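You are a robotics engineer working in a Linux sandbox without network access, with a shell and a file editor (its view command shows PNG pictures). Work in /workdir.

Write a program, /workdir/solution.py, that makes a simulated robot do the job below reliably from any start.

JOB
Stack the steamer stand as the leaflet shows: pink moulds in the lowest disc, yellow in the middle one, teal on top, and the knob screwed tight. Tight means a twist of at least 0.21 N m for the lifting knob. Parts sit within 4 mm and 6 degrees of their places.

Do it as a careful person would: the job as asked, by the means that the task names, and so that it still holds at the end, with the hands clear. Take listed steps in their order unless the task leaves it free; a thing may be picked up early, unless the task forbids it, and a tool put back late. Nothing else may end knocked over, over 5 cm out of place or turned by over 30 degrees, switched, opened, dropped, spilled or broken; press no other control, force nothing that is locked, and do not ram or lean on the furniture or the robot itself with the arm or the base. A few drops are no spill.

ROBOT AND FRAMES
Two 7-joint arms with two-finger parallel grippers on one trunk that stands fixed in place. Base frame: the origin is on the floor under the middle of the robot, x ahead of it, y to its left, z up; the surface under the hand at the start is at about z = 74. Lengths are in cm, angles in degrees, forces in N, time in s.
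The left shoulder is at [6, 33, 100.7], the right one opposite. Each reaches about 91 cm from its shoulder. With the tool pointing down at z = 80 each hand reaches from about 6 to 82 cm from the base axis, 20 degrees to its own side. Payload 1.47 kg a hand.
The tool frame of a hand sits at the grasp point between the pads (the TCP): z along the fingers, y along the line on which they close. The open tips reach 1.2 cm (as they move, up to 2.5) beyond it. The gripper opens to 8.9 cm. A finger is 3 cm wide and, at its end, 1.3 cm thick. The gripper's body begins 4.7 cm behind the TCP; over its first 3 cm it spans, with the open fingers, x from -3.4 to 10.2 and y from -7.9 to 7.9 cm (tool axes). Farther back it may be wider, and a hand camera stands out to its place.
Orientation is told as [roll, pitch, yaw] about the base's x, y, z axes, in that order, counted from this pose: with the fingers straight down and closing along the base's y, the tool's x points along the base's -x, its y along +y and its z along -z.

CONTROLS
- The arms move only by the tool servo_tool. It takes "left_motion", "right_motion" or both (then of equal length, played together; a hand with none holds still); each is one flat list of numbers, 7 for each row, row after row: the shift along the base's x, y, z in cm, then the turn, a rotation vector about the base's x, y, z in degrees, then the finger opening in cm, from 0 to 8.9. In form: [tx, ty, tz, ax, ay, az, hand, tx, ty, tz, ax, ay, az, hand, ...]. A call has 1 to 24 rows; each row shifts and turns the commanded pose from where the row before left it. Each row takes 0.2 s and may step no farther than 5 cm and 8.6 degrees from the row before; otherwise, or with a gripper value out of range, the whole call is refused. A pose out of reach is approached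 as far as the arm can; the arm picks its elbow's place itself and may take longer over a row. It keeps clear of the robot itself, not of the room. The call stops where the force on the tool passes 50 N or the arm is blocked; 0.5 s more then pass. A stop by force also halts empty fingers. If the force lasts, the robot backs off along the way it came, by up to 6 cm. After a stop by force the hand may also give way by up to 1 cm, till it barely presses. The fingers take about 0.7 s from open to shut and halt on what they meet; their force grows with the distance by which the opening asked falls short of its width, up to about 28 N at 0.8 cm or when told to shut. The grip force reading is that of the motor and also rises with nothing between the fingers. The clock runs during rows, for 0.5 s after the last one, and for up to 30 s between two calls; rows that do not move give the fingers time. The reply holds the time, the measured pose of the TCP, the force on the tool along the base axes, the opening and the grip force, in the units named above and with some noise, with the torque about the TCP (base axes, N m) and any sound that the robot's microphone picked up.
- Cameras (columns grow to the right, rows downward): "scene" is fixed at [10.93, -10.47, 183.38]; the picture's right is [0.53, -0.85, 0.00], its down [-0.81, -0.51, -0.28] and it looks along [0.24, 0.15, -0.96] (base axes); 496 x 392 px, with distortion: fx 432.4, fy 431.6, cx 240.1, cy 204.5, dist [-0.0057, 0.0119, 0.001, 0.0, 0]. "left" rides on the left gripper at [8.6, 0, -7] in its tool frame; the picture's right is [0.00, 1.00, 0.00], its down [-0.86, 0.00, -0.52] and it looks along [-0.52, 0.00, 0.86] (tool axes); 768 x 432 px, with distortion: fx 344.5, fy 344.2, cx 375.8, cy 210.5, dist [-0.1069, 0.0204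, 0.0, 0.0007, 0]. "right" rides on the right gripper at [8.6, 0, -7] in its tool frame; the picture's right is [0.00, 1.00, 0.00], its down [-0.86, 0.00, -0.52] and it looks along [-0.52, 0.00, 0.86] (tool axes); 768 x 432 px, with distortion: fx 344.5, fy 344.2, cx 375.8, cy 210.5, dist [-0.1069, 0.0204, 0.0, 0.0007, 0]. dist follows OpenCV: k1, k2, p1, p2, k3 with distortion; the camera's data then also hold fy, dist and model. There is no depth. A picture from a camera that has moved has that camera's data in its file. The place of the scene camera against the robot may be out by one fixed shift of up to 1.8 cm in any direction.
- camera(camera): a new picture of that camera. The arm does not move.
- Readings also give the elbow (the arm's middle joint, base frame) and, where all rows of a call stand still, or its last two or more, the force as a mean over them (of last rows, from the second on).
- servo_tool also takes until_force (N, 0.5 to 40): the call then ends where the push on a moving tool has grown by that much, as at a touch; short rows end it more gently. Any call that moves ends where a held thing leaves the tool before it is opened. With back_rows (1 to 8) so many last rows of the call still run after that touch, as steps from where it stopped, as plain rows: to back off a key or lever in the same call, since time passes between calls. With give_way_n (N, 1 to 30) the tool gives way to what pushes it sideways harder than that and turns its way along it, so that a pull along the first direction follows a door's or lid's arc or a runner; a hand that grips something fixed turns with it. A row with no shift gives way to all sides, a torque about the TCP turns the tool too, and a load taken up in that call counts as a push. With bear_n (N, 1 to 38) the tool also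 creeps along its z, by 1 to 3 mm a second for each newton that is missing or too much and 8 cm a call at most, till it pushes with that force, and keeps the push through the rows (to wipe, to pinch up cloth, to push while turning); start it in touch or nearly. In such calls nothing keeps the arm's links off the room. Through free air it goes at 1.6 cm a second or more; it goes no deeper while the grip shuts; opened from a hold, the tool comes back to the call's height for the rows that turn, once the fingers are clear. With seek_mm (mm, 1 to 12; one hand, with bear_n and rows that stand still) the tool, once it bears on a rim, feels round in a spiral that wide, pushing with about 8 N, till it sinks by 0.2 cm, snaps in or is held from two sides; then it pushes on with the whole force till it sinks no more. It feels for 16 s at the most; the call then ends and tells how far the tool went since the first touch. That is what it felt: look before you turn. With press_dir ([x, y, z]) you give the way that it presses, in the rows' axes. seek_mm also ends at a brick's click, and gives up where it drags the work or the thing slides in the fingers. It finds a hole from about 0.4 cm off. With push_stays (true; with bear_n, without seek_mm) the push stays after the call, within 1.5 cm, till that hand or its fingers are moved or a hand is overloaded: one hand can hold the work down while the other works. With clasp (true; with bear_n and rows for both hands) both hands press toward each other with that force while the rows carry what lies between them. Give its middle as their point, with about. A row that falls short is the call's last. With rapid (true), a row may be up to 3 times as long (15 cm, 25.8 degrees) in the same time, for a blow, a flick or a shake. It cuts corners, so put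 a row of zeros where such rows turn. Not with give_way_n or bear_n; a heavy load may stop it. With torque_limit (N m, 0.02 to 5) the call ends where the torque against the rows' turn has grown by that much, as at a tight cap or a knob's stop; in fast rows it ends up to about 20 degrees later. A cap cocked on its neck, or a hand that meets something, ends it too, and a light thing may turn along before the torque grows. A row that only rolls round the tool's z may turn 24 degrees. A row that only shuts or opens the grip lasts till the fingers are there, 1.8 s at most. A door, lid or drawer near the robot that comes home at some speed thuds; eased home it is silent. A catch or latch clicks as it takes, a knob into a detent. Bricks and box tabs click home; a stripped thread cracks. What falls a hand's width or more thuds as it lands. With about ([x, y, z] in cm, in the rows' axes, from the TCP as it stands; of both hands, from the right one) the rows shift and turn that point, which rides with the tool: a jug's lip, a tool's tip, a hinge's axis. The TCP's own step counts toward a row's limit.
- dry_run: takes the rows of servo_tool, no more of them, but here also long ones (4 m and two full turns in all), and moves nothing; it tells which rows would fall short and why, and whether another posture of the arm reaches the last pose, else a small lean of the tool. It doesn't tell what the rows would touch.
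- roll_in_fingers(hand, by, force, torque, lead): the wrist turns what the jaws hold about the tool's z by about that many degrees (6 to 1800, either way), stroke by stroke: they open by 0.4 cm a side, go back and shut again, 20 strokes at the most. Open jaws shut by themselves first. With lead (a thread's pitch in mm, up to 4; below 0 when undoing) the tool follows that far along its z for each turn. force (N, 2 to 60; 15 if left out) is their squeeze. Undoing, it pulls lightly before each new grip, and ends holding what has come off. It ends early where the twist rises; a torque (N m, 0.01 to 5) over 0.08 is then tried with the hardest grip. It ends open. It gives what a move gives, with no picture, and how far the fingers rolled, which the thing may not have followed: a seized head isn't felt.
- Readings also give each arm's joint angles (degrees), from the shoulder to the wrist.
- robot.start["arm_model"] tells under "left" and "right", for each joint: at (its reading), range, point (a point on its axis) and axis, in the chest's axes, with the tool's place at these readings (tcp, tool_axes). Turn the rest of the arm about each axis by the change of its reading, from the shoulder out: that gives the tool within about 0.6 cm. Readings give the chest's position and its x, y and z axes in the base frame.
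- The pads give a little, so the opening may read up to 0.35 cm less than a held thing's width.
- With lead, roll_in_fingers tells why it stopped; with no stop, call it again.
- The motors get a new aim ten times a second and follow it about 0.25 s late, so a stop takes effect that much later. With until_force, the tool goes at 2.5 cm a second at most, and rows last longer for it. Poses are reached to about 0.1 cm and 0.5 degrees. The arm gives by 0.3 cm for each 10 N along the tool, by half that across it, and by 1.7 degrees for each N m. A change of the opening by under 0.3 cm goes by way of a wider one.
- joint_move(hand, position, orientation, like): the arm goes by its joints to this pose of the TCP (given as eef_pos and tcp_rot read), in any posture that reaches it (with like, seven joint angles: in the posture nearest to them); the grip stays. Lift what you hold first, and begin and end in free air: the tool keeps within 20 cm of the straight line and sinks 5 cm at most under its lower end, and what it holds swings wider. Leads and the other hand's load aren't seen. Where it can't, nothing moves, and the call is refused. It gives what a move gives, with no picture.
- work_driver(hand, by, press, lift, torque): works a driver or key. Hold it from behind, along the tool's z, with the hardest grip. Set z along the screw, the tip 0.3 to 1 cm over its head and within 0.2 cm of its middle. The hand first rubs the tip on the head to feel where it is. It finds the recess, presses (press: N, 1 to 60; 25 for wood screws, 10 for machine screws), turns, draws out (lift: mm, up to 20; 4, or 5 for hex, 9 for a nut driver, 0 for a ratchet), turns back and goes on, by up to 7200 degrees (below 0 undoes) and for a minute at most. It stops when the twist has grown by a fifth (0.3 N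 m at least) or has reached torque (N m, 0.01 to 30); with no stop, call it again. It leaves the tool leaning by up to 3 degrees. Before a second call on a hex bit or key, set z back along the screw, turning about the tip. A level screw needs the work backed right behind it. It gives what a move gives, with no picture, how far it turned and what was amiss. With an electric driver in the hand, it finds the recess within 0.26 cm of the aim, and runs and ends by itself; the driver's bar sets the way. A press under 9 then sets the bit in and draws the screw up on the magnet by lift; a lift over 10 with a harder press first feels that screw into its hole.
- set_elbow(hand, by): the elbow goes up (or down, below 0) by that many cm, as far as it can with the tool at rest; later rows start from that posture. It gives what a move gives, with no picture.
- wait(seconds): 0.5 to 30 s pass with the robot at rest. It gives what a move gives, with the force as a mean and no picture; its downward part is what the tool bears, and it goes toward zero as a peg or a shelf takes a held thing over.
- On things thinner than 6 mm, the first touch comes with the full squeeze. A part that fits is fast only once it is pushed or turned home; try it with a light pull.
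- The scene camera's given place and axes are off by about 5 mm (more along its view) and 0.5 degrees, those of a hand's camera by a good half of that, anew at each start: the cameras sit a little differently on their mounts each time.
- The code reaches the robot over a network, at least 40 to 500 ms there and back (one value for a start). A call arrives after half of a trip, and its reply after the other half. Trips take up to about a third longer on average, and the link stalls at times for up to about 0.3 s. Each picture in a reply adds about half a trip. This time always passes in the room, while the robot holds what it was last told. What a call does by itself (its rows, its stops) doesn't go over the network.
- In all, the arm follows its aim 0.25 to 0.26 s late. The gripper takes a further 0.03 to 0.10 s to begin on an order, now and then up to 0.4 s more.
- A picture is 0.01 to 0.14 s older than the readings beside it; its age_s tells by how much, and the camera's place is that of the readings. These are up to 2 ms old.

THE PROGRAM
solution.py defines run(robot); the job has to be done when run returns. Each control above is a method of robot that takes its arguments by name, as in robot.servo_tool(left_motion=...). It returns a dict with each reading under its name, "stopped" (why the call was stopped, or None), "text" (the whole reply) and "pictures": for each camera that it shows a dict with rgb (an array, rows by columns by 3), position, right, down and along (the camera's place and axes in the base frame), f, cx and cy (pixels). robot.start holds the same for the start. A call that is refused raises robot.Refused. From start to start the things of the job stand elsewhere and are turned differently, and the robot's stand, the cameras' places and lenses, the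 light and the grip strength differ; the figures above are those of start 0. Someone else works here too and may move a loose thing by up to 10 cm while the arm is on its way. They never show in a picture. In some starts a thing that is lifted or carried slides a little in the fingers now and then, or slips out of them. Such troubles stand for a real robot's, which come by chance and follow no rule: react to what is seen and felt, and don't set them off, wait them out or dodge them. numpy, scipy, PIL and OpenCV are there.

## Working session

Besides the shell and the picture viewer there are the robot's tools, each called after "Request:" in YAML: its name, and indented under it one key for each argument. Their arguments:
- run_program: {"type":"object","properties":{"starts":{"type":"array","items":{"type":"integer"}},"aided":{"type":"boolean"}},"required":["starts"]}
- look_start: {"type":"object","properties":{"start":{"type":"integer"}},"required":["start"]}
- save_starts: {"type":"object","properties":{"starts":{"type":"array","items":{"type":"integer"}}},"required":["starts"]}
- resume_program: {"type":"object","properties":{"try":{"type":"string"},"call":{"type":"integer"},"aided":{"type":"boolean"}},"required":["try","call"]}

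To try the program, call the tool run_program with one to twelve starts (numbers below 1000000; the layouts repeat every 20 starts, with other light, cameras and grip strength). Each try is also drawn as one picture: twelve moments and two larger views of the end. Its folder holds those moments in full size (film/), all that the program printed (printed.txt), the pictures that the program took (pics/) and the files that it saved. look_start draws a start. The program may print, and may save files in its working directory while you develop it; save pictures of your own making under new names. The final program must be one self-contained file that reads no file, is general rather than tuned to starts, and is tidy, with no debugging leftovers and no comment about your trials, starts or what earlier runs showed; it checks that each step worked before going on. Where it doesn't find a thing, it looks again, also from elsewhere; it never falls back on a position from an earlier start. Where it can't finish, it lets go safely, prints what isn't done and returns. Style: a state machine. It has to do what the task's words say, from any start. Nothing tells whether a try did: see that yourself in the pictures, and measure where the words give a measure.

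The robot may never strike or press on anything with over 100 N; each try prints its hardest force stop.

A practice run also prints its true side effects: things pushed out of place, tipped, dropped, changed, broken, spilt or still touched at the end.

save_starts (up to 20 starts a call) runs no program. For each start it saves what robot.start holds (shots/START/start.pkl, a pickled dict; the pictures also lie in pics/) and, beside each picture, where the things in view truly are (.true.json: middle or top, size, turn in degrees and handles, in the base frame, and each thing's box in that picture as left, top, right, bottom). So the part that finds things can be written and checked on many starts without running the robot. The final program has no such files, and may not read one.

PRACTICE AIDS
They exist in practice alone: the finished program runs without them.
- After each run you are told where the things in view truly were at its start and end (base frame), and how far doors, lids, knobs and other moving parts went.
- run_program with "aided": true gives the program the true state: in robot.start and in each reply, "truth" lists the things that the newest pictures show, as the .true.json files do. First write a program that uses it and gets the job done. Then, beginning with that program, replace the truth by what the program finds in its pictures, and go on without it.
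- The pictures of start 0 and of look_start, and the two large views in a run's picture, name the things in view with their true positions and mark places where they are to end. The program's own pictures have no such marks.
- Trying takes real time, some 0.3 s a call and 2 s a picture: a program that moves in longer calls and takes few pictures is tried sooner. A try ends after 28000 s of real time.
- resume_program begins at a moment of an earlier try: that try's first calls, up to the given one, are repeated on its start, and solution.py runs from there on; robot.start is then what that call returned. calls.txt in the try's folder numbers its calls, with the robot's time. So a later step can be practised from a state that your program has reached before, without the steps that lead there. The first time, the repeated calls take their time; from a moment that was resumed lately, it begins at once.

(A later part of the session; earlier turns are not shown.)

```bash
cd /workdir; cat dev/find.py dev/motion.py
```

```text
# ---------------------------------------------------------------- finding things

CELL = 0.25
SMALL_TURNS = range(-8, 9, 2)


def circle_votes(view, grid, radius, z):
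    """For each place of a grid on the table: how well the picture shows a level circle round it at this height."""
    soft = cv2.GaussianBlur(view.rgb, (0, 0), max(0.3 * CELL * view.focal[0] / (view.eye[2] - z), 0.3))
    pixels = view.project(np.dstack([*grid, np.full_like(grid[0], z)]))
    tensor = edge_tensor(sample(soft, pixels), 0.8)
    field = tensor / (tensor[..., :1] + 2 * view.faint) * view.shows_room(pixels)[..., None]
    cells = np.arange(-math.ceil(radius / CELL) - 3, math.ceil(radius / CELL) + 4)
    u, v = np.meshgrid(cells, cells)
    band = np.exp(-0.5 * (np.hypot(u, v) - radius / CELL) ** 2)
    return sum(cv2.filter2D(field[..., channel], -1, band * wave(2 * np.arctan2(v, u)) / band.sum(),
                            borderType=cv2.BORDER_CONSTANT) for channel, wave in ((1, np.cos), (2, np.sin)))


def grid_under(view, z):
    """Places at this height all over the picture."""
    height, axis = view.eye[2] - z, view.camera[:3, 2]
    centre = view.eye + axis * height / max(-axis[2], 0.6)
    steps = np.arange(-1.3 * height, 1.3 * height, CELL)
    return np.meshgrid(centre[0] + steps, centre[1] + steps)


def summits(votes, least, count):
    """The indices of the highest peaks of a map."""
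    rows, columns = np.nonzero((votes == cv2.dilate(votes, np.ones((7, 7)))) & (votes > least))
    return [(rows[k], columns[k]) for k in np.argsort(-votes[rows, columns])[:count]]


def likely_poses(view, circles, z, count, yaws=(0,)):
    """The likeliest poses for an upright thing that has these circles and its foot at this height."""
    x, y = grid_under(view, z + circles[0].z)
    maps = {(r, up): circle_votes(view, (x, y), r, z + up) for r, up in {circle[:2] for circle in circles}}
    by_yaw = []
    for yaw in yaws:
        shifts = np.rint(carry(spun(yaw), [(c.x, c.y, 0.0) for c in circles]) / CELL).astype(int)
        by_yaw.append(np.mean([np.roll(maps[c[:2]], -shift[1::-1], (0, 1)) for c, shift in zip(circles, shifts)], 0))
    votes, turns = np.max(by_yaw, 0), np.take(yaws, np.argmax(by_yaw, 0))
    return [pose_at((x[at], y[at], z), turn(turns[at] * UP)) for at in summits(votes, 0.1, count)]


def best_fit(view, shape, poses, spread=FLAT, blockers=(), axes=np.eye(3)):
    """The fit that starts from the best of the given poses."""
    start = best_pose(view, shape, poses, blockers)
    return start if start is NO_FIT else refine(view, shape, start.pose, spread, blockers, axes)


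def around(pose, reach, yaws=(0,), rises=(0,)):
    steps = np.linspace(-reach, reach, 2 * round(reach / 0.2) + 1)
    shifts = np.zeros((len(rises) * len(steps) ** 2, 4, 4))
    shifts[:, 2::-1, 3] = list(itertools.product(rises, steps, steps))
    return np.vstack([pose @ spun(yaw) + shifts for yaw in yaws])


def fit_near(view, shape, pose, spread=FLAT, blockers=(), reach=0.6, yaws=(0,), rises=(0,)):
    """The fit of a shape that lies within reach of the pose."""
    return best_fit(view, shape, around(pose, reach, yaws, rises), spread, blockers)


def likely_plates(view, shape, z, count, period=90):
    circles = [arc for arc in shape.arcs if arc.r > 1.5 and arc.side != NEAR]
    return likely_poses(view, circles, z, count, range(0, period, 4))


def find_bare_stand(view):
    """The fit of a plate with a rod on it, if the picture shows one."""
    shape, rod = plate_shape(rod=ROD_H), Shape([], [Drum(ROD_R, HUB_H + 0.3, ROD_H - THREAD_H)], [])
    for pose in likely_plates(view, shape, PLATE_Z, 4):
        fit = fit_near(view, shape, pose, yaws=SMALL_TURNS, rises=(-0.5, 0.0, 0.5))
        if fit.quality > 0.6 and fit.share > 0.3 and refine(view, rod, fit.pose, FLAT / 10).quality > 0.45:
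            return fit
    return None


def colour_masks(colours):
    """Which of the colours could be those of a mould's wall."""
    logs = np.log(colours + 4.0)
    red, blue = logs[..., 0] - logs[..., 1], logs[..., 2] - logs[..., 1]
    return {"pink": (red > 0.4) & (blue > -0.15), "yellow": (red > -0.15) & (blue + 1.5 * red < -0.35),
            "teal": (red < -0.25) & (blue > -0.4)}


def mould_colour(view, pose, blockers):
    """Tell a mould by the colour of its wall; None if it has none of the three."""
    points = np.vstack([ring(r, z, 36) for r, z in ((2.6, 3.15), (2.56, 2.85), (2.6, 2.2))])
    colours = view.colours(carry(pose, points), blockers)
    if len(colours) < 20:
        return None
    shares = {colour: mask.mean() for colour, mask in colour_masks(colours).items()}
    colour = max(shares, key=shares.get)
    return colour if shares[colour] > 0.15 else None


def brightness(view, pose, r, z, blockers):
    """How bright a ring on a part is, against the picture as a whole."""
    colours = view.colours(carry(pose, ring(r, z)), blockers)
    return float(np.median(colours) / view.level) if len(colours) > 5 else math.nan


def kind_of(view, shape, fit, blockers=()):
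    """The kind of part that a fitted shape shows, if the fit is good and the colours agree."""
    if fit.quality < (0.42 if shape is MOULD else 0.6) or fit.share < 0.4:
        return None
    if shape is MOULD:
        return mould_colour(view, fit.pose, blockers)
    top = brightness(view, fit.pose, 1.0, 3.0, blockers)
    if shape is SLEEVE:
        return "sleeve" if top > 0.5 and brightness(view, fit.pose, 0.2, 2.9, blockers) < 0.8 * top else None
    if shape is KNOB:
        return "knob" if brightness(view, fit.pose, 1.3, 2.5, blockers) < 0.45 else None
    return "disc"


@dataclass(eq=False)
class Part:
    kind: str
    pose: np.ndarray
    quality: float = 1.0
    fallen: bool = False

    @property
    def place(self):
        return self.pose[:3, 3]

    @property
    def middle(self):
        return carry(self.pose, KINDS[self.kind].height / 2 * UP)

    @property
    def radius(self):
        return KINDS[self.kind].radius

    @property
    def shape(self):
        return KINDS[self.kind].fallen if self.fallen else KINDS[self.kind].shape

    @property
    def blocker(self):
        return self.pose, self.shape.solids

    @property
    def tilt(self):
        """How far it is from standing; a sleeve stands on either end."""
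        return abs(wrap(tilt_of(self.pose), 180)) if self.kind == "sleeve" else tilt_of(self.pose)

    def moved(self, by):
        return replace(self, pose=by @ self.pose)

    def hull(self):
        drums = KINDS[self.kind].fallen.solids
        return carry(self.pose, np.vstack([ring(drum.r, z, 16) for drum in drums for z in (drum.z0, drum.z1)]))

    def points(self):
        """Points on its top, for keeping the hand clear."""
        if self.fallen:
            return self.hull()
        height = KINDS[self.kind].height
        rim = ring(self.radius, PLATE_H if self.kind == "disc" else height, int(6 * self.radius))
        return carry(self.pose, np.vstack([rim, ring(1.4, height, 8)]))

    def overlaps(self, other):
        """Whether the two cannot both be there. A mould may stand anywhere on a disc, other parts beside its hub."""
        kinds = {self.kind, other.kind}
        if "disc" in kinds and len(kinds) > 1:
            return apart(self.middle, other.middle) < 2 * HUB_R - 0.5
        return apart(self.middle, other.middle) < self.radius + other.radius - 1.4


def part_near(view, shape, pose, blockers):
    """The part of this shape that the picture shows near the pose, if any. It may lean, as on the rim of a tray."""
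    yaws = SMALL_TURNS if shape is DISC else (0,)
    fit = fit_near(view, shape, pose, FLAT, blockers, 0.8, yaws)
    if 0.3 < fit.quality < 0.7:
        leaning = refine(view, shape, refine(view, shape, fit.pose, LOOSE, blockers).pose, LOOSE, blockers)
        fit = leaning if leaning.quality > max(fit.quality + 0.15, 0.68) else fit
    kind = kind_of(view, shape, fit, blockers)
    return Part(kind, fit.pose, fit.quality) if kind and abs(fit.pose[2, 3] - pose[2, 3]) < 1.1 else None


def likely_blobs(view, kind, z):
    """The places at this height where a patch of the part's size and colour stands out."""
    x, y = grid_under(view, z)
    pixels = view.project(np.dstack([x, y, np.full_like(x, z)]))
    colours, shown = sample(view.rgb, pixels).astype(np.float32), view.shows_room(pixels).astype(np.float32)
    shade = colour_masks(colours)[kind] if kind in COLOURS else np.log(colours[..., 2 if kind == "sleeve" else 0] + 10)
    inner, outer = (cv2.GaussianBlur(np.float32(shade * shown), (0, 0), size) / (cv2.GaussianBlur(shown, (0, 0), size) + 1e-6)
                    for size in np.array([0.6, 1.2]) * KINDS[kind].radius / CELL)
    votes = {"sleeve": np.abs(inner - outer), "knob": outer - inner}.get(kind, inner - outer) * shown
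    return [np.array([x[at], y[at], z]) for at in summits(votes, 0.08, 12)]


def resting_pose(kind, middle, floor, tilt, way):
    """The pose of a part that lies tilted on a floor of this height, with its middle over the given place."""
    pose = pose_at(middle, turn(tilt * heading(way))) @ pose_at(-KINDS[kind].height / 2 * UP)
    return pose_at((floor - Part(kind, pose).hull()[:, 2].min()) * UP) @ pose


def has_its_colour(view, part, blockers):
    inside = np.vstack([ring(0.6 * part.radius, z, 12) for z in (1.6, 2.2, 2.8)])
    if part.kind in COLOURS:
        colours = view.colours(part.hull() * 0.9 + part.middle * 0.1, blockers)
        return len(colours) > 20 and colour_masks(colours)[part.kind].mean() > 0.4
    colours = view.colours(carry(part.pose, inside), blockers)
    if len(colours) < 12 or any(mask.mean() > 0.3 for mask in colour_masks(colours).values()):
        return False
    light = np.median(colours) / view.level
    return light > 0.5 if part.kind == "sleeve" else light < 0.45


def fallen_near(view, kind, middle, floor, blockers):
    """The part of this kind that the picture shows near the place, however it lies, if there is one."""
    shape = KINDS[kind].fallen
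    poses = [resting_pose(kind, middle, floor, tilt, way)
             for tilt in (0, *KINDS[kind].rests) for way in range(0, 360 if 0 < tilt < 180 else 1, 15)]
    starts = sorted((best_pose(view, shape, around(pose, 1.0), blockers) for pose in poses), key=evidence_of)
    fit = max((refine(view, shape, start.pose, RESTING, blockers) for start in starts[-8:]), key=evidence_of)
    part = Part(kind, fit.pose, fit.quality, tilt_of(fit.pose) > 30)
    return part if fit.quality > 0.5 and fit.share > 0.6 and has_its_colour(view, part, blockers) else None


def find_fallen(view, kind, floor, blockers, unexplained):
    """Parts of one kind that have come to rest anyhow on a floor, at places that are still unexplained."""
    if kind == "disc":
        poses = [pose for rise in (1.5, 3.2) for pose in likely_plates(view, DISC, floor + rise, 2)]
        found = [part_near(view, DISC, pose, blockers) for pose in poses if unexplained(pose[:3, 3])]
    else:
        middles = filter(unexplained, likely_blobs(view, kind, floor + KINDS[kind].radius))
        found = [fallen_near(view, kind, middle, floor, blockers) for middle in itertools.islice(middles, 4)]
    return sorted(filter(None, found), key=quality_of)


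def find_parts(view, leaflet, blockers=(), known=()):
    """The loose parts in a picture: those that stand upright, and the known ones if they are still there."""
    z = TABLE_Z + TRAY_FLOOR / 2
    guesses = [(part.shape, part.pose) for part in known] + [(DISC, pose) for pose in likely_plates(view, DISC, z, 3)]
    for shape, circles, count in ((MOULD, MOULD.arcs[:2], 14), (SLEEVE, SLEEVE.arcs[::2], 5),
                                  (KNOB, [Arc(KNOB_R, 2.3, ROUND)], 6)):
        guesses += [(shape, pose) for pose in likely_poses(view, circles, z, count)]
    found = [part_near(view, shape, pose, blockers) for shape, pose in guesses
             if not leaflet_hides(leaflet, view.eye, pose[:3, 3] + 2 * UP)]
    parts = []
    for part in sorted(filter(None, found), key=lambda part: (part.kind != "disc", -part.quality)):
        if not any(part.overlaps(other) for other in parts):
            parts.append(part)
    return parts


def flat_places(views, corners):
    """Places between the corners round which the pictures show no strong edge, such as a tray's rim."""
    x, y = np.meshgrid(*(np.arange(low - 4, high + 4, CELL) for low, high in zip(corners.min(0), corners.max(0))))
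    points = np.dstack([x, y, np.full_like(x, TABLE_Z + TRAY_FLOOR / 2)])
    edges = weights = 1e-9
    for view in views:
        pixels = view.project(points)
        weight = view.shows_room(pixels) / ((points - view.eye) ** 2).sum(-1)
        edges, weights = edges + weight * sample(view.field[..., 0], pixels), weights + weight
    rough = cv2.dilate(edges / weights, cv2.getStructuringElement(cv2.MORPH_ELLIPSE, (23, 23)))
    border = cv2.convexHull(corners.astype(np.float32))
    return [place for place in points[::6, ::6][rough[::6, ::6] < 0.5]
            if cv2.pointPolygonTest(border, tuple(place[:2]), False) > 0]


def leaflet_point(across_it, up_it):
    """A point of the leaflet in its own frame, from cm to the left of its middle and cm up from its foot."""
    slant = math.hypot(LEAFLET_DEPTH, LEAFLET_H)
    return up_it * LEAFLET_DEPTH / slant, across_it, up_it * LEAFLET_H / slant


def leaflet_points(leaflet):
    """Points on the leaflet and on the prop behind it, for keeping the hand clear."""
    face = [leaflet_point(y, up) for y in np.linspace(-0.5, 0.5, 22) * LEAFLET_WIDTH for up in np.linspace(0, 30, 16)]
    flank = [(x + back, y, z) for x, y, z in face if abs(y) > 20.9 for back in (2, 4, 7, 10)]
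    return carry(leaflet, face + flank)


def leaflet_hides(leaflet, eye, point):
    eye, point = carry(np.linalg.inv(leaflet), [eye, point])
    front = np.array([-LEAFLET_H, 0.0, LEAFLET_DEPTH])
    if point @ front > 0 or eye @ front < 0:
        return False
    hit = eye + (point - eye) * (eye @ front) / ((eye - point) @ front)
    return abs(hit[1]) < LEAFLET_WIDTH / 2 and hit[2] < LEAFLET_H


def find_leaflet(views):
    """The pose of the leaflet's foot: where white paper lies inside its border and not outside."""
    def border(inset):
        half = LEAFLET_WIDTH / 2 - inset
        return np.array([leaflet_point(y, inset) for y in np.linspace(-19, 19, 14)]
                        + [leaflet_point(side * half, up) for side in (-1, 1) for up in np.linspace(2, 20, 8)])

    papers = [cv2.GaussianBlur(np.log(view.rgb[..., 2].astype(np.float32) + 10), (0, 0), 1.5) for view in views]
    best, score = np.array([68.0, 0.0, 0.0]), 0.0
    for step, counts in ((1.0, (26, 24, 3)), (0.3, (5, 5, 5))):
        axes = [centre + size * np.arange(-n, n + 1) for centre, size, n in zip(best, (step, step, 3 * step), counts)]
        tries = np.stack(np.meshgrid(*axes), -1).reshape(-1, 3)
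        turns, places = turn(tries[:, 2:] * UP), np.c_[tries[:, :2], np.full(len(tries), TABLE_Z)]
        scores = np.zeros(len(tries))
< truncated lines 303-320 >
...angle in (range(-12, 13, 3) if disc else [0])]
        fits = [best_fit(view, part.shape, [slide @ swing @ spin for spin in spins for slide in slides], SWUNG, axes=axes)
                for swing in swings]
        fit = max(fits + [fit], key=quality_of)
    if disc:
        return refine(view, part.shape, fit.pose, LOOSE) if fit.quality > 0 else fit
    if fit.quality > 0 and fit.pose[:3, 2] @ expected[:3, 2] > math.cos(math.radians(3)):
        return refine(view, part.shape, pose_at(fit.pose[:3, 3], expected[:3, :3]), SLID, axes=axes)
    return fit


def fit_mount(sightings, shape):
    """The camera's true seat on the hand from (view, fit) sightings of one plate, and the misfit in pixels."""
    first = sightings[0][1].pose
    edges = []
    for view, fit in sightings:
        quarters = 90 * round((bearing(first[:3, 0]) - bearing(fit.pose[:3, 0])) / 90)
        line = outline(view, shape, fit.pose @ spun(quarters))
        offsets, weights = nearest_edges(view, line, 1.0)
        edges.append((view, line, line.pixels + offsets[:, None] * line.normals, weights))

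    def misfits(unknown):
        pose = pose_at((*unknown[6:8], PLATE_Z), turn(unknown[8] * UP))
        for view, _ in sightings:
            view.remount(unknown[:6])
        return np.concatenate([weights * ((view.project(carry(pose, line.points)) - found) * line.normals).sum(1)
                               for view, line, found, weights in edges] + [unknown[:6] / (0.3, 0.3, 0.3, 0.5, 0.5, 0.5)])

    start = np.r_[np.zeros(6), first[:2, 3], bearing(first[:3, 0])]
    solved = least_squares(misfits, start, loss="soft_l1", f_scale=0.4, x_scale=0.1)
    return solved.x[:6], float(np.percentile(np.abs(solved.fun), 75))
# ---------------------------------------------------------------- the arms
#
# An aim is x, y, z, roll, pitch, yaw of a tool. Its yaw runs on beyond a full turn, so that it
# also tells which way round the wrist has to go.

TOOL_DOWN = np.diag([-1.0, 1.0, -1.0])
RAISE = np.array([0.0, 0.0, 1.0, 0.0, 0.0, 0.0])
ROW_SHIFT, ROW_TURN, MOVING_ROWS = 4.5, 8.3, 23
UPPER_ARM, FOREARM, FOREARM_KINK = 29.8, 35.1, 12.7
WRIST_BACK, WRIST_ASIDE, WRIST_R = 24.7, 7.6, 7.0
MAX_STRETCH, MAX_WINDING, MAX_SHOULDER = 64.3, 165.0, 135.0
UPRIGHT_WRIST = (46.0, 24.0)
PALM = 4.7
TRAVEL_Z = ROD_TOP + 6.0


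def tool_pose(aim):
    return pose_at(aim[:3], Rotation.from_euler("xyz", aim[3:], degrees=True).as_matrix() @ TOOL_DOWN)


def aim_of(pose):
    return np.r_[pose[:3, 3], Rotation.from_matrix(pose[:3, :3] @ TOOL_DOWN).as_euler("xyz", degrees=True)]


def holding_aim(grip, place, yaw):
    """The aim with this yaw that stands a part, whose pose in the tool is grip, upright on the place."""
    x, y, z = TOOL_DOWN @ grip[:3, 2]
    aim = np.r_[0.0, 0.0, 0.0, math.degrees(math.atan2(y, z)), -math.degrees(math.asin(x)), yaw]
    aim[:3] = place - carry(tool_pose(aim), grip[:3, 3])
    return aim


def backed(aim, distance):
    return aim - distance * np.r_[tool_pose(aim)[:3, 2], 0, 0, 0]


def raised_to(aim, z):
    return aim + RAISE * max(z - aim[2], 0)


def body_boxes(opening):
    """The gripper's body, its camera and the wrist as (low corner, high corner) in the tool frame."""
    half, knuckle = max(opening / 2 + 3.45, 5.3), tip_reach(opening) - 4.1
    return [((-3.4, -half, -7.7), (3.4, half, -PALM)), ((-5.2, -5.2, -30.0), (5.2, 5.2, -7.7)),
            ((3.4, -6.0, -7.7), (10.2, 6.0, -PALM)), ((3.4, -6.0, -13.0), (12.5, 6.0, -7.7)),
            ((-1.8, half - 2.0, -PALM), (1.8, half, knuckle)), ((-1.8, -half, -PALM), (1.8, 2.0 - half, knuckle))]


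def clearance(aim, opening, obstacles, held=None):
    """The gap between the hand with what it holds and the nearest obstacle point or the table."""
    tool = tool_pose(aim)
    body = np.array(body_boxes(opening))
    middles, halves = body.mean(1), (body[:, 1] - body[:, 0]) / 2
    gap = (carry(tool, middles)[:, 2] - halves @ np.abs(tool[2, :3])).min() - TABLE_Z - TRAY_RIM
    points = carry(np.linalg.inv(tool), obstacles[np.abs(obstacles - aim[:3]).max(1) < 28])
    boxes = np.vstack([body, finger_boxes(opening)])
    beyond = np.abs(points[:, None] - boxes.mean(1)) - (boxes[:, 1] - boxes[:, 0]) / 2
    gaps = np.linalg.norm(np.maximum(beyond, 0), axis=2) + np.minimum(beyond.max(2), 0)
    gap = gaps.min(initial=gap)
    if held:
        x, y, z = carry(np.linalg.inv(held.pose), points).T
        gap = np.maximum(np.hypot(x, y) - held.radius, np.maximum(-z, z - KINDS[held.kind].height)).min(initial=gap)
    return float(gap)


def eased(start, end, row_shift):
    """The aims after each row of a straight move that starts and ends gently."""
    change = end - start
    turned = np.linalg.norm(change[3:5]) + abs(change[5])
    need = max(np.linalg.norm(change[:3]) / row_shift, turned / ROW_TURN)
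    for count in itertools.count(1):
        rows = np.arange(count) + 0.5
        speeds = np.minimum(np.minimum(rows, count - rows) / 2.5, 1.0)
        if speeds.sum() >= need:
            break
    if count > MOVING_ROWS:
        return eased(start, start + change / 2, row_shift) + eased(start + change / 2, end, row_shift)
    return [[start + change * share for share in np.cumsum(speeds) / speeds.sum()]]


class Arm:
    """One arm with its gripper and camera. Every move tells whether it ran to its end."""

    def __init__(self, robot, name, side):
        self.robot, self.name, self.side = robot, name, side
        self.reply = robot.start
        self.shoulder = np.add(robot.start["chest position"], robot.start["arm_model"][name]["point"][1])
        self.opening, self.held, self.mount = WIDE_OPEN, None, np.zeros(6)
        self.failed_aims = []
        self.take_aim_from_readings()
        self.tool_in_camera = np.linalg.inv(told_pose(robot.start["pictures"][name])) @ tool_pose(self.aim)

    def read(self, what):
        return np.asarray(self.reply[f"{self.name}_{what}"], float)

    def winding(self, aim):
        """About the angle of the last joint at this aim."""
        return self.side * (aim[5] - bearing(aim[:3] - self.shoulder)) - 180.0

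    def wound(self, aim, near=0.0):
        """The same pose with the whole turns that bring the last joint nearest to the given angle."""
        return np.r_[aim[:5], aim[5] + 360 * self.side * round((near - self.winding(aim)) / 360)]

    def aim_at(self, position, winding, pitch=0.0):
        return np.r_[position, 0.0, pitch, bearing(np.subtract(position, self.shoulder)) + self.side * (winding + 180.0)]

    def stretch(self, aim):
        """How far the wrist would be from the shoulder."""
        along = tool_pose(aim)[:3, 2]
        back = self.shoulder - aim[:3] + WRIST_BACK * along
        return math.hypot(back @ along, np.linalg.norm(np.cross(back, along)) - WRIST_ASIDE)

    def wrist(self, aim):
        """Where the wrist joint would be, and how far it would be bent; below 0 the wrist would flip."""
        along = tool_pose(aim)[:3, 2]
        joint = behind = aim[:3] - WRIST_BACK * along
        for _ in range(3):
            length, left = np.linalg.norm(joint - self.shoulder), heading(bearing(joint - self.shoulder) + 90)
            dip = math.acos(np.clip((length ** 2 + FOREARM ** 2 - UPPER_ARM ** 2) / (2 * length * FOREARM), -1, 1))
            forearm = turn((math.degrees(dip) + FOREARM_KINK) * left) @ (joint - self.shoulder) / length
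            aside = (forearm @ along) * along - forearm
            joint = behind + WRIST_ASIDE * aside / max(np.linalg.norm(aside), 1e-6)
        return joint, along @ np.cross(left, forearm) + 0.5 * abs(along @ left)

    def room(self, aim, opening, obstacles, held=None):
        """The gap round the hand; for a leaning one also round the wrist, which must stay bent as well."""
        gap = clearance(aim, opening, obstacles, held)
        if np.abs(aim[3:5]).max() < 25:
            return gap
        joint, bend = self.wrist(aim)
        return min(np.linalg.norm(obstacles - joint, axis=1).min(initial=99) - WRIST_R, 15 * bend, gap)

    def strain(self, aim):
        """A cost for coming near the arm's limits or near an aim that has failed; infinite beyond the limits."""
        winding, stretch = abs(self.winding(aim)), self.stretch(aim)
        if winding > MAX_WINDING or stretch > MAX_STRETCH:
            return math.inf
        failures = sum(apart(aim, failed) < 2.5 and np.abs(aim - failed)[3:].max() < 20 for failed in self.failed_aims)
        return max(winding - 100, 0) / 40 + max(winding - 135, 0) / 10 + max(stretch - 60, 0) + 2 * failures

    def measured(self):
        return self.wound(np.r_[self.read("eef_pos"), self.read("tcp_rot")], self.read("joint angles")[6])

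    def take_aim_from_readings(self):
        self.aim = self.measured()

    def holds(self):
        return float(self.read("opening")) > self.opening + 0.2 and float(self.read("gripper_force")) > 2.5

    def play(self, aims, **options):
        rows, before = [], self.aim
        for aim in aims:
            turned = Rotation.from_matrix(tool_pose(aim)[:3, :3] @ tool_pose(before)[:3, :3].T)
            rows += [*(aim - before)[:3], *turned.as_rotvec(degrees=True), self.opening]
            before = aim
        self.reply = self.robot.servo_tool(**{f"{self.name}_motion": [float(v) for v in rows]}, **options)
        if self.reply["stopped"] or "approached as far as" in self.reply["text"]:
            self.take_aim_from_readings()
            return False
        self.aim = before
        return True

    def move(self, *waypoints, row_shift=ROW_SHIFT):
        calls, start = [[]], self.aim
        for end in waypoints:
            for leg in eased(start, end, row_shift) if np.abs(end - start).max() > 0.01 else []:
                if len(calls[-1]) + len(leg) > MOVING_ROWS:
                    calls.append([])
                calls[-1] += leg
            start = end
        return all(self.play(aims + aims[-1:]) for aims in calls if aims)

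    def feel(self, change, force, row_shift):
        """Move by the change, but stop at a touch."""
        count = min(max(math.ceil(np.linalg.norm(change[:3]) / row_shift), 1), MOVING_ROWS)
        aims = [self.aim + change * (row + 1) / count for row in range(count)]
        return self.play(aims + aims[-1:], until_force=force)

    def glide(self, goal, leg, force, row_shift, way=RAISE):
        """Come in to the goal from that way, but stop at a touch. Each leg takes up some of the hand's drift."""
        distance = (self.measured() - goal) @ way
        for left in np.linspace(distance, 0.0, max(math.ceil(distance / leg), 1) + 1)[1:]:
            error = goal + left * way - self.measured()
            if not self.feel(0.4 * error + 0.6 * (error @ way) * way, force, row_shift):
                return False
        return True

    def bear(self, force, seek_mm=0):
        """Creep down till the hand pushes with this force; with seek_mm, feel round for a hole as well."""
        options = {"seek_mm": seek_mm} if seek_mm else {}
        self.play([self.aim] * 6, bear_n=force, press_dir=[0, 0, -1], **options)
        self.take_aim_from_readings()

    def set_fingers(self, opening):
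        self.opening = opening
        self.play([self.aim])

    def roll(self, angle, torque, lead):
        """Screw what is between the fingers in; tells why that stopped early, if it did."""
        self.reply = self.robot.roll_in_fingers(hand=self.name, by=angle, force=15, torque=torque, lead=lead)
        self.take_aim_from_readings()
        return self.reply["stopped"]

    def raise_elbow(self, slack=18.0):
        """Bring an elbow that has swung aside by more than the slack back up."""
        aside = np.cross(UP, heading(bearing(self.aim[:3] - self.shoulder))) @ (self.read("elbow") - self.shoulder)
        if abs(aside) > slack:
            self.reply = self.robot.set_elbow(hand=self.name, by=20)
            self.take_aim_from_readings()

    def cramped(self):
        """Whether the shoulder has wound itself up to near its end."""
        return abs(self.read("joint angles")[0]) > MAX_SHOULDER

    def unwind(self, goal, obstacles):
        """Turn the shoulder toward the goal, near the place where the upper arm is upright and the hand stays put."""
        way = bearing(goal[:3] - self.shoulder)
        upright = self.shoulder + UPRIGHT_WRIST[0] * heading(way) + UPRIGHT_WRIST[1] * UP
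        aim = np.r_[upright + WRIST_BACK * tool_pose(goal)[:3, 2], goal[3:]]
        self.travel(aim, obstacles)
        for farther in (6, 0, 11, -5) if apart(self.aim, aim) < 6 and self.aim[2] > aim[2] - 3 else ():
            like = [-self.side * way, 2.0 * farther - 3, 0.0, 115.0 - 2 * farther, 0.0, 68.0, self.winding(aim)]
            with contextlib.suppress(self.robot.Refused):
                self.reply = self.robot.joint_move(hand=self.name, position=(aim[:3] + farther * heading(way)).tolist(),
                                                   orientation=wrap(aim[3:]).tolist(), like=like)
                self.take_aim_from_readings()
                return

    def way_up(self, aim, level, pull, lean):
        """From an aim up to a level, first pulled back toward the shoulder, and there leaning no more than so much."""
        back = aim - pull * np.r_[heading(bearing(aim[:3] - self.shoulder)), 0, 0, 0]
        top = raised_to(back, level)
        return [raised_to(back, min(level, aim[2] + 3))] * (pull > 0) + [top, np.r_[top[:4], np.clip(top[4], -lean, lean), top[5]]]

    def routes(self, goal):
        """Ways to the goal, the plainest first."""
        if apart(self.aim, goal) < 4 and abs(goal[5] - self.aim[5]) < 20:
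            yield [goal]
        leans = (90, 20) if max(abs(self.aim[4]), abs(goal[4])) > 25 else (90,)
        for level, first, last, lean in itertools.product((TRAVEL_Z, TRAVEL_Z + 5), (0, 18), (0, 18), leans):
            yield self.way_up(self.aim, level, first, lean) + self.way_up(goal, level, last, lean)[::-1] + [goal]

    def travel(self, goal, obstacles):
        """Go to the goal by the first route that is clear and within reach, or else by the clearest."""
        def room(aim):
            return min(self.room(aim, self.opening, obstacles, self.held), 5 * (MAX_STRETCH + 0.5 - self.stretch(aim)))

        wanted, best = min(2.5, room(self.aim) - 0.2, room(goal) - 0.2), (-math.inf, None)
        for route in self.routes(goal):
            least = min(room(aim) for start, end in zip([self.aim] + route, route)
                        for leg in eased(start, end, 3.0) for aim in leg)
            best = max(best, (least, route), key=lambda entry: entry[0])
            if least >= wanted:
                break
        if best[0] < min(wanted, 0.3) or not self.move(*best[1]):
            return False
        self.raise_elbow()
        return True

    def look(self):
        picture = self.robot.camera(camera=self.name)["pictures"][self.name]
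        return View(picture, told_pose(picture) @ self.tool_in_camera, float(self.read("opening")), self.mount)
```

```bash
cd /workdir; sed -n 298,324p dev/find.py; cat dev/plan.py
```

```text
    for step, counts in ((1.0, (26, 24, 3)), (0.3, (5, 5, 5))):
        axes = [centre + size * np.arange(-n, n + 1) for centre, size, n in zip(best, (step, step, 3 * step), counts)]
        tries = np.stack(np.meshgrid(*axes), -1).reshape(-1, 3)
        turns, places = turn(tries[:, 2:] * UP), np.c_[tries[:, :2], np.full(len(tries), TABLE_Z)]
        scores = np.zeros(len(tries))
        for view, paper in zip(views, papers):
            inner, outer = (view.project(np.einsum("pij,nj->pni", turns, border(inset)) + places[:, None])
                            for inset in (step + 0.2, -step - 0.2))
            contrast = np.tanh(2 * (sample(paper, inner) - sample(paper, outer)))
            scores += (contrast * (view.shows_room(inner) & view.shows_room(outer))).sum(1)
        best, score = tries[scores.argmax()], scores.max()
    return pose_at((best[0], best[1], TABLE_Z), turn(best[2] * UP)) if score > 12 else None


def fit_held(view, part):
    """Where a part is between the fingers; it may have slid or swung about the line on which they close."""
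    axes, expected, disc = view.tool[:3, :3], view.tool @ part.pose, part.kind == "disc"
    fit = refine(view, part.shape, expected, SWUNG, axes=axes)
    if fit.quality < 0.7:
        grip = carry(view.tool, (0.0, 0.0, 1.8))
        swings = [pose_at(grip, turn(axes[:, 1] * angle)) @ pose_at(-grip) @ expected for angle in range(-40, 41, 5)]
        slides = [pose_at(axes @ (x, 0.0, z)) for x in np.linspace(-1.2, 1.2, 13) for z in np.linspace(-1.2, 1.2, 13)]
        spins = [spun(angle) for angle in (range(-12, 13, 3) if disc else [0])]
        fits = [best_fit(view, part.shape, [slide @ swing @ spin for spin in spins for slide in slides], SWUNG, axes=axes)
                for swing in swings]
        fit = max(fits + [fit], key=quality_of)
    if disc:
# ---------------------------------------------------------------- the stack

ANY_YAW = tuple(range(0, 360, 15))
Target = namedtuple("Target", "place yaws hole on_stack")


class Stack:
    """The stand and what is on it so far. Tier 0 is the stand's own plate."""

    def __init__(self, pose):
        self.centre, self.turns = pose[:2, 3], [bearing(pose[:3, 0])]
        self.filled, self.sleeves = [set()], 0

    @property
    def top(self):
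        return len(self.turns) - 1

    def pose(self, tier):
        return pose_at((*self.centre, PLATE_Z + tier * TIER_H), turn(self.turns[tier] * UP))

    def shape(self, tier):
        return plate_shape(self.filled[tier], self.sleeves > tier, ROD_H - tier * TIER_H)

    def blockers(self, lowest=0):
        return [(self.pose(tier), self.shape(tier).solids) for tier in range(lowest, self.top + 1)]

    def moulds(self):
        """The moulds in the top tier."""
        return [Part(COLOURS[self.top], self.pose(self.top) @ pose_at(hole_place(hole))) for hole in self.filled[-1]]

    def covers(self, place):
        return apart(place, self.centre) < PLATE_R

    def points(self, rod=True):
        """Points on the stack, for keeping the hand clear."""
        parts = [Part("disc", self.pose(tier)) for tier in range(self.top + 1)] + self.moulds()
        heights = np.arange(ROD_TOP, PLATE_Z, -1.0) if rod else []
        return np.vstack([part.points() for part in parts] + [ring(ROD_R, z, 6) + (*self.centre, 0) for z in heights])

    def needs(self):
        """The kind of part that the leaflet asks for next."""
        if len(self.filled[-1]) < 4:
            return COLOURS[self.top]
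        if self.top == len(COLOURS) - 1:
            return "knob"
        return "disc" if self.sleeves > self.top else "sleeve"

    def proper_turn(self, tier):
        """Each disc is turned an eighth against the plate below it."""
        return self.turns[0] + 45.0 * tier

    def misturn(self, tier):
        return wrap(self.turns[tier] - self.proper_turn(tier), 90)

    def target(self, hole=None):
        """Where the next part's foot belongs, and the yaws of the tool that suit it."""
        plate = self.pose(self.top)
        if hole is None:
            return Target(carry(plate, UP * (TIER_H if self.sleeves > self.top else HUB_H)), ANY_YAW, None, True)
        outward = self.turns[-1] + 90 * hole
        return Target(carry(plate, hole_place(hole)), (outward, outward + 180), hole, True)

    def targets(self):
        return [self.target(hole) for hole in range(4) if hole not in self.filled[-1]] or [self.target()]

    def add(self, part, hole):
        if part.kind == "disc":
            self.turns.append(bearing(part.pose[:3, 0]))
            self.filled.append(set())
        elif part.kind == "sleeve":
            self.sleeves += 1
        elif hole is not None:
            self.filled[-1].add(hole)

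    def locate(self, view, blockers=()):
        """Measure the top tier anew; if it has been moved, the tiers below have gone with it."""
        shape, pose = self.shape(self.top), self.pose(self.top)
        fit = fit_near(view, shape, pose, SEATED, blockers, 0.8, SMALL_TURNS)
        if fit.quality < 0.6:
            others = [fit_near(view, shape, guess, SEATED, blockers, 0.6, SMALL_TURNS)
                      for guess in likely_plates(view, shape, pose[2, 3], 6, 360) if apart(guess[:3, 3], self.centre) < 15]
            fit = max([fit] + [other for other in others if other.quality > 0.55 and other.share > 0.35], key=quality_of)
        if fit.quality < 0.5 or fit.share < 0.2:
            return False
        turned = wrap(bearing(fit.pose[:3, 0]) - self.turns[-1])
        for tier in range(self.top + 1) if apart(fit.pose[:2, 3], self.centre) > 1 else [self.top]:
            self.turns[tier] += turned
        self.centre = fit.pose[:2, 3]
        return True


# ---------------------------------------------------------------- choosing grasps

# The width between the pads; above the part's foot, the middle of the pads' contact, the finger tips
# and the lowest that a tip's corner may come; the tool's leans; the tilt from which it falls on its foot.
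Hold = namedtuple("Hold", "width middle tips lowest leans safe_tilt")
LEANS = (0, -10, 10, -20, 20, 30, 40, 50)
HOLDS = {"sleeve": Hold(3.3, 2.3, 1.6, 1.0, LEANS, 33), "knob": Hold(3.1, 2.3, 1.5, 1.0, LEANS, 13),
         "disc": Hold(3.3, 1.05, 0.55, 0.5, LEANS[:5], 30),
         **{colour: Hold(5.3, 2.55, 1.9, 1.5, LEANS[:6], 33) for colour in COLOURS}}
PITCHES = range(-30, 61, 5)
PLAY, SQUEEZE = 1.5, 0.78
HOVER = 6.5
Choice = namedtuple("Choice", "cost aim width")
NO_CHOICE = Choice(math.inf, None, 0.0)


def cost_of(option):
    return option.cost


def width_of(held):
    """How wide a part in the tool's frame is between the pads: across its wall, or from end to end."""
    return KINDS[held.kind].height if abs(held.pose[1, 2]) > 0.7 else HOLDS[held.kind].width


def in_hand(part, aim):
    return part.moved(np.linalg.inv(tool_pose(aim)))


def nominal_grip(kind, lean):
    """The pose in the tool frame of an upright part that is gripped with the tool leaning by so much."""
    hold, slope = HOLDS[kind], math.radians(lean)
    beyond = min(hold.middle - hold.tips, (hold.middle - hold.lowest - 1.5 * abs(math.sin(slope))) / math.cos(slope))
    tool = tool_pose([0, 0, hold.middle, 0, lean, 0])
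    return np.linalg.inv(tool @ pose_at((0, 0, beyond - tip_reach(hold.width))))


def tilt_cost(held, pitch):
    """A cost for how far from upright a held part would be put down at this pitch."""
    tilt = held.moved(tool_pose([0, 0, 0, 0, pitch, 0])).tilt
    return 0.1 * tilt + 10 * (tilt > HOLDS[held.kind].safe_tilt) + 0.02 * abs(pitch)


def upright_picks(part, lean):
    tool = np.linalg.inv(nominal_grip(part.kind, lean))
    aims = [aim_of(part.pose @ spun(yaw - bearing(part.pose[:3, 0])) @ tool) for yaw in ANY_YAW]
    return [Choice(0.0, aim, HOLDS[part.kind].width) for aim in aims]


def fallen_picks(part, lean):
    """Grips across a fallen part's wall, to stand it up, and by its ends, to fetch it out of a tight spot."""
    axis, wall, slope = part.pose[:3, 2], part.shape.walls[0], math.radians(lean)
    step = 15 if axis[2] < -0.98 else 90 if abs(axis[2]) < 0.25 else 180
    for yaw in bearing(axis) + np.arange(0, 360, step):
        by_ends = abs(heading(yaw + 90) @ axis) > 0.7
        aim = np.r_[part.middle if by_ends else carry(part.pose, (wall.z0 + wall.z1) / 2 * UP), 0, lean, yaw]
        width, height = width_of(in_hand(part, aim)), aim[2] - part.hull()[:, 2].min()
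        beyond = min((height - 0.4 - 1.55 * abs(math.sin(slope))) / math.cos(slope), 0.7)
        aim = backed(aim, tip_reach(width) - beyond)
        if beyond > -0.3:
            yield Choice(min(tilt_cost(in_hand(part, aim), pitch) for pitch in PITCHES) + 5 * by_ends, aim, width)


def set_downs(held, place):
    """Aims that bring the held part down on the place, upright or so that it may fall on its foot."""
    for pitch in PITCHES:
        part, cost = held.moved(tool_pose([0, 0, 0, 0, pitch, 0])), tilt_cost(held, pitch)
        touch = np.r_[part.middle[:2], part.hull()[:, 2].min()]
        for yaw in ANY_YAW:
            yield Choice(cost, np.r_[place - turn(yaw * UP) @ touch, 0, pitch, yaw], width_of(held))


def best_of(arm, choices, way_in, obstacles, near_yaw, bound):
    """The choice that, with its way in, keeps best within reach and clear of the obstacles, if it costs under the bound."""
    best = NO_CHOICE
    for cost, aim, width in sorted(choices, key=cost_of):
        if cost > bound:
            break
        aim = arm.wound(aim)
        cost += max(arm.strain(aim), arm.strain(way_in(aim))) + 0.006 * abs(aim[5] - near_yaw)
        if cost < bound:
            gap = min(arm.room(at, width + PLAY, obstacles) for at in (aim, way_in(aim)))
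            cost += 3 * max(1.5 - gap, 0) ** 2 + 0.3 * max(3 - gap, 0) if gap > 0.1 else math.inf
        if cost < bound:
            best, bound = Choice(cost, aim, width), cost
    return best


def best_pick(arm, part, lean, obstacles, near_yaw, bound=math.inf):
    choices = (fallen_picks if part.fallen else upright_picks)(part, lean)
    return best_of(arm, choices, lambda aim: backed(aim, HOVER), obstacles, near_yaw, bound)


def above_rod(aim, centre):
    """The aim, raised if need be so that the palm stays off the top of the rod."""
    tool = tool_pose(aim)
    depth = carry(np.linalg.inv(tool), (*centre, ROD_TOP))[2]
    return aim + RAISE * max(-PALM + 0.45 - depth, 0) / -tool[2, 2]


def best_place(arm, held, target, obstacles, near_yaw, bound=math.inf):
    if target.on_stack:
        aims = [holding_aim(held.pose, target.place, yaw) for yaw in target.yaws]
        aims = [above_rod(aim, target.place[:2]) for aim in aims] if target.hole is None else aims
        choices = [Choice(0.0, aim, width_of(held)) for aim in aims]
    else:
        choices = set_downs(held, target.place)
    return best_of(arm, choices, lambda aim: raised_to(aim, TRAVEL_Z), obstacles, near_yaw, bound)
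```

```bash
cd /workdir; sed -n 1,300p dev/task.py
```

```text
# ---------------------------------------------------------------- the job

KNOB_TORQUE, KNOB_PITCH_MM, KNOB_ENTRY = 0.3, 1.0, 0.2
PATIENCE = 90
Errand = namedtuple("Errand", "cost arm part lean target pick")
NO_ERRAND = Errand(math.inf, None, None, 0, None, None)


class State(Enum):
    SURVEY = auto()
    FIND_STAND = auto()
    CALIBRATE = auto()
    PLAN = auto()
    SEARCH = auto()
    APPROACH = auto()
    GRASP = auto()
    CARRY = auto()
    AIM = auto()
    SEAT = auto()
    THREAD = auto()
    FEEL_WAY = auto()
    SET_DOWN = auto()
    RELEASE = auto()
    CHECK = auto()
    TURN_DISC = auto()
    LOST = auto()
    SCREW = auto()
    GIVE_UP = auto()
    CLEAR = auto()
    END = auto()


class Job:
    """The state machine. Each state is the method of its name and returns the next state."""

    def __init__(self, robot):
        self.robot = robot
        self.arms = [Arm(robot, "left", 1), Arm(robot, "right", -1)]
        self.uncalibrated = list(self.arms)
        self.survey_views, self.parts, self.flats = [], [], []
        self.leaflet = self.stack = self.errand = self.target = self.goal = self.part = None
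        self.searched, self.patience = 0, PATIENCE
        self.tight = False

    def run(self, state=State.SURVEY):
        while state is not State.END:
            self.patience -= 1
            if self.patience == 0:
                state = State.GIVE_UP
            try:
                state = getattr(self, state.name.lower())()
            except self.robot.Refused as refusal:
                print(f"{state.name}: the robot refused a call: {refusal}")
                state = {State.GIVE_UP: State.CLEAR, State.CLEAR: State.END}.get(state, State.GIVE_UP)

    # ------------------------------------------------------------ what is where

    def obstacles(self, without=None, rod=True):
        clouds = [part.points() for part in self.parts if part is not without]
        clouds += [leaflet_points(self.leaflet)] if self.leaflet is not None else []
        clouds += [self.stack.points(rod)] if self.stack else []
        return np.vstack(clouds + [np.zeros((0, 3))])

    def fallen_parts(self, view, kind, blockers, upright):
        """Parts of this kind that lie anyhow on the table or on the top tier, where nothing upright is plain to see."""
        stack, found = self.stack, []
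        explained = [part for part in upright if part.quality > 0.7] + stack.moulds()

        def unexplained(place, on_stack):
            probe = Part(kind, pose_at(place - KINDS[kind].height / 2 * UP))
            return (stack.covers(place) == on_stack and np.linalg.norm(place - view.eye) < 50
                    and view.sees(place[None], blockers)[0] and not leaflet_hides(self.leaflet, view.eye, place)
                    and not any(probe.overlaps(part) for part in explained))

        plate = stack.pose(stack.top)[2, 3] + PLATE_H
        for floor in [TABLE_Z + TRAY_FLOOR / 2] + [plate, plate + MOULD_H - MOULD_FOOT] * (kind != "disc"):
            found += find_fallen(view, kind, floor, blockers, lambda place: unexplained(place, floor >= plate))
        return [part for part in found if part.fallen or not any(part.overlaps(other) for other in upright)]

    def note_parts(self, view, blockers=()):
        """Bring the list of loose parts up to date with a picture."""
        blockers = [*blockers, *self.stack.blockers()]

        def in_sight(part):
            near = np.linalg.norm(part.place - view.eye) < 36 and not leaflet_hides(self.leaflet, view.eye, part.place)
            return view.sees(part.points(), blockers).mean() if near else 0.0

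        known = [part for part in self.parts if in_sight(part) > 0.3]
        upright = [part for part in find_parts(view, self.leaflet, blockers, [part for part in known if not part.fallen])
                   if not (self.stack.covers(part.place) and part.place[2] < PLATE_Z - 0.5)]
        kinds = {self.stack.needs(), *(part.kind for part in known if part.fallen)}
        self.parts = [part for part in self.parts if in_sight(part) < 0.9]
        for part in upright + [part for kind in kinds for part in self.fallen_parts(view, kind, blockers, upright)]:
            rivals = [old for old in self.parts if old.overlaps(part)]
            if part.kind == "disc" or all(old.kind != "disc" for old in rivals):
                self.parts = [old for old in self.parts if old not in rivals] + [part]

    def go(self, arm, goal):
        """Send a hand somewhere, with the other one out of its way."""
        other = self.other(arm)
        if apart(other.aim, goal) < 42 or other.aim[1] * other.side < 20:
            self.park(other)
        self.arm, obstacles = arm, self.obstacles()
        arrived = arm.travel(goal, obstacles)
        if arm.cramped():
            arm.unwind(goal, obstacles)
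            arrived = arm.travel(goal, obstacles)
        return arrived

    def other(self, arm):
        return self.arms[arm is self.arms[0]]

    def park(self, arm):
        place = np.r_[arm.shoulder[:2] + (28.0, 6.0 * arm.side), TRAVEL_Z + 3]
        return arm.travel(arm.aim_at(place, np.clip(arm.winding(arm.aim), -140, 140)), self.obstacles())

    def lookout(self, arm, point, winding):
        """An aim high over the point, or as near to that as the arm reaches."""
        away = np.subtract(point[:2], arm.shoulder[:2])
        place = arm.shoulder[:2] + away * min(1.0, 63.0 / np.linalg.norm(away))
        return arm.aim_at((*place, TRAVEL_Z + 1), winding)

    # ------------------------------------------------------------ getting to know the table

    def survey(self):
        for arm in self.arms:
            for ahead, aside, z, pitch in ((28.0, 3.0, 104.0, 0.0), (48.0, 5.0, 100.0, -10.0)):
                goal = arm.aim_at(np.r_[arm.shoulder[:2] + (ahead, aside * arm.side), z], -155.0, pitch)
                if arm.move(goal):
                    arm.raise_elbow()
                self.survey_views.append((arm, arm.look()))
            arm.move(arm.aim_at(np.r_[arm.shoulder[:2] + (28.0, 6.0 * arm.side), 100.0], -140.0))
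        self.leaflet = find_leaflet([view for _, view in self.survey_views])
        return State.FIND_STAND if self.leaflet is not None else State.GIVE_UP

    def find_stand(self):
        """Look for the stand with a free hand, from several places round where it is likely to be."""
        worker = self.arm
        arm = self.other(worker) if worker.held else worker
        middle = self.stack.centre if self.stack else carry(self.leaflet, (-24.0, 0.0, 0.0))[:2]
        for (x, y), winding in itertools.product(((0, 0), (-4, 12), (-4, -12), (-12, 0)), (-130, 0, 130)):
            if not self.go(arm, self.lookout(arm, middle + (x, y), winding) + 3 * RAISE):
                continue
            view = arm.look()
            if self.uncalibrated and (fit := find_bare_stand(view)):
                self.stack = Stack(fit.pose)
                return State.CALIBRATE
            if not self.uncalibrated and self.stack.locate(view):
                self.arm = worker
                return State.CARRY if worker.held else State.PLAN
        self.arm = worker
        return State.GIVE_UP

    def calibrate(self):
        """Find how a camera sits on its hand, from pictures of the stand taken from four sides."""
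        arm, sightings = self.uncalibrated[0], []
        for winding in (-135, -45, 45, 135):
            if self.go(arm, self.lookout(arm, self.stack.centre, winding)):
                view = arm.look()
                if fit := find_bare_stand(view):
                    sightings.append((view, fit))
                    self.stack = Stack(fit.pose)
        if len(sightings) < 3:
            return State.FIND_STAND
        mount, misfit = fit_mount(sightings, self.stack.shape(0))
        if misfit > 1.0:
            return State.CALIBRATE
        arm.mount = mount
        self.stack.locate(sightings[-1][0])
        self.survey_views += [(arm, view) for view, _ in sightings]
        self.uncalibrated.remove(arm)
        if self.uncalibrated:
            return State.CALIBRATE
        for arm, view in self.survey_views:
            view.remount(arm.mount)
        leaflet = find_leaflet([view for _, view in self.survey_views[:4]])
        self.leaflet = self.leaflet if leaflet is None else leaflet
        for _, view in self.survey_views[::-1]:
            self.note_parts(view)
        corners = np.array([self.stack.centre] + [part.place[:2] for part in self.parts])
        self.flats = [(place, MOULD_R) for place in flat_places([view for _, view in self.survey_views], corners)]
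        return State.PLAN

    def search(self):
        """Look over the table from the next of many places."""
        spots = list(itertools.product((-140, 140, 0), ((30, 0), (55, 8), (42, -22), (40, 20), (62, 0)), self.arms))
        winding, (ahead, aside), arm = spots[self.searched % len(spots)]
        self.searched += 1
        if self.go(arm, self.lookout(arm, arm.shoulder[:2] + (ahead, aside * arm.side), winding) + 4 * RAISE):
            self.note_parts(arm.look())
        return State.PLAN

    # ------------------------------------------------------------ choosing what to do next

    def best_errand(self, part, target):
        """The cheapest way for either hand to take an upright part to the target."""
        best, around_pick = NO_ERRAND, self.obstacles(part)
        around_place = self.obstacles(part, rod=target.hole is not None or not target.on_stack)
        leans = (0,) if part.kind == "knob" and target.on_stack else HOLDS[part.kind].leans
        for lean, arm in itertools.product(leans, self.arms):
            crossing = max(-arm.side * (part.place[1] - self.stack.centre[1]), 0)
            cost = 0.05 * abs(lean) + 0.5 * (arm is not self.arm) + 0.2 * crossing
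            if cost < best.cost and apart(part.place, arm.shoulder) < 72 + 0.45 * abs(lean):
                held = Part(part.kind, nominal_grip(part.kind, lean))
                place = best_place(arm, held, target, around_place, arm.aim_at(target.place, 0)[5], best.cost - cost)
                if place is not NO_CHOICE:
                    pick = best_pick(arm, part, lean, around_pick, place.aim[5], best.cost - cost - place.cost)
                    best = min(best, Errand(cost + place.cost + pick.cost, arm, part, lean, target, pick), key=cost_of)
        return best

    def room_at(self, place, kind, without=None):
        """The gap that a part of this kind would leave to its neighbours at a place on the table."""
        gaps = [apart(place, part.middle) - part.radius for part in self.parts if part is not without]
        return min(gaps + [apart(place, self.stack.centre) - PLATE_R]) - KINDS[kind].radius

    def free_spots(self, kind, without=None):
        """Flat places within easy reach that have room for the part, the roomiest first and none close to another."""
        places = [place for place, radius in self.flats if radius > KINDS[kind].radius - 0.2
                  and min(apart(place, arm.shoulder) for arm in self.arms) < 65]
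        spots = []
        for place in sorted(places, key=lambda place: -self.room_at(place, kind, without)):
            if self.room_at(place, kind, without) > 0.8 and all(apart(place, spot.place) > 6 for spot in spots):
                spots.append(Target(place, ANY_YAW, None, False))
        return spots[:16]

    def direct_errand(self, parts):
        """Share the parts out among the targets, and begin so that the disc stays in balance."""
        targets, filled = self.stack.targets(), self.stack.filled[-1]
        errands = [[self.best_errand(part, target) for target in targets] for part in parts]
        rows, columns = linear_sum_assignment([[min(errand.cost, 1e3) for errand in row] for row in errands])

        def urgency(errand):
            balances = errand.target is not None and errand.target.hole is not None and (errand.target.hole + 2) % 4 in filled
            return errand.cost - 100 * balances

        return min((errands[row][column] for row, column in zip(rows, columns)), key=urgency)

    def relay_errand(self, part):
        """Take a part that no hand can bring to the stack to a free spot from which one can."""
        best = NO_ERRAND
        for spot in self.free_spots(part.kind, part):
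            there = Part(part.kind, pose_at(spot.place))
            onward = min(self.best_errand(there, target).cost for target in self.stack.targets())
            if onward < best.cost:
                errand = self.best_errand(part, spot)
                best = min(best, errand._replace(cost=errand.cost + onward), key=cost_of)
        return best

    def righting_errand(self, part):
        """Take a fallen part to a free spot and put it down as nearly upright as can be."""
        best, obstacles = NO_ERRAND, self.obstacles(part)
        picks = [Errand(pick.cost, arm, part, lean, None, pick) for arm in self.arms for lean in PITCHES[::2]
                 for pick in [best_pick(arm, part, lean, obstacles, arm.aim_at(part.place, 0)[5])]]
        for errand, spot in itertools.product(sorted(picks, key=cost_of)[:4], self.free_spots(part.kind, part)):
            cost = errand.cost + 0.3 * max(5 - self.room_at(spot.place, part.kind, part), 0)
            if cost < best.cost:
                aim = errand.pick.aim
                place = best_place(errand.arm, in_hand(part, aim), spot, obstacles, aim[5], best.cost - cost)
                best = min(best, errand._replace(cost=cost + place.cost, target=spot), key=cost_of)
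        return best

    def plan(self):
        parts = [part for part in self.parts if part.kind == self.stack.needs()]
        parts = [part for part in parts if self.stack.covers(part.middle)] or parts
        upright = [part for part in parts if not part.fallen]
        self.errand = self.direct_errand(upright) if upright else NO_ERRAND
        if self.errand.cost > 12:
            detours = [self.righting_errand(part) if part.fallen else self.relay_errand(part) for part in parts]
            self.errand = min([self.errand, *detours], key=cost_of)
        return State.APPROACH if self.errand.cost < math.inf else State.SEARCH

    # ------------------------------------------------------------ picking up

    def approach(self):
        """Hover over the part and see exactly where it is now."""
        arm, part, pick = self.errand.arm, self.errand.part, self.errand.pick
        arm.opening = pick.width + PLAY
        if not self.go(arm, backed(pick.aim, HOVER)):
            arm.failed_aims.append(pick.aim)
            return State.PLAN
        self.note_parts(arm.look())
        self.parts = [other for other in self.parts if other is not part]
        for self.part in self.parts:
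            if self.part.kind == part.kind and self.part.fallen == part.fallen and apart(self.part.middle, part.middle) < 2:
                return State.GRASP
        print(f"The {part.kind} part is not as it was seen; looking for it again.")
        return State.PLAN

    def grasp(self):
        arm, part = self.arm, self.part
        _, aim, width = best_pick(arm, part, self.errand.lean, self.obstacles(part), arm.aim[5])
        if width != self.errand.pick.width or abs(aim[5] - arm.aim[5]) > (20 if part.fallen else 50):
            return State.PLAN
        way_in = backed(aim, 1.0) - aim
        if arm.move(backed(aim, HOVER)):
            arm.glide(aim, 2.2, 5.0, 0.5, way_in)
        if (arm.measured() - aim) @ way_in < 0.5:
            arm.set_fingers(width - SQUEEZE)
        if not (arm.holds() and abs(arm.read("opening") - width) < 0.6):
```

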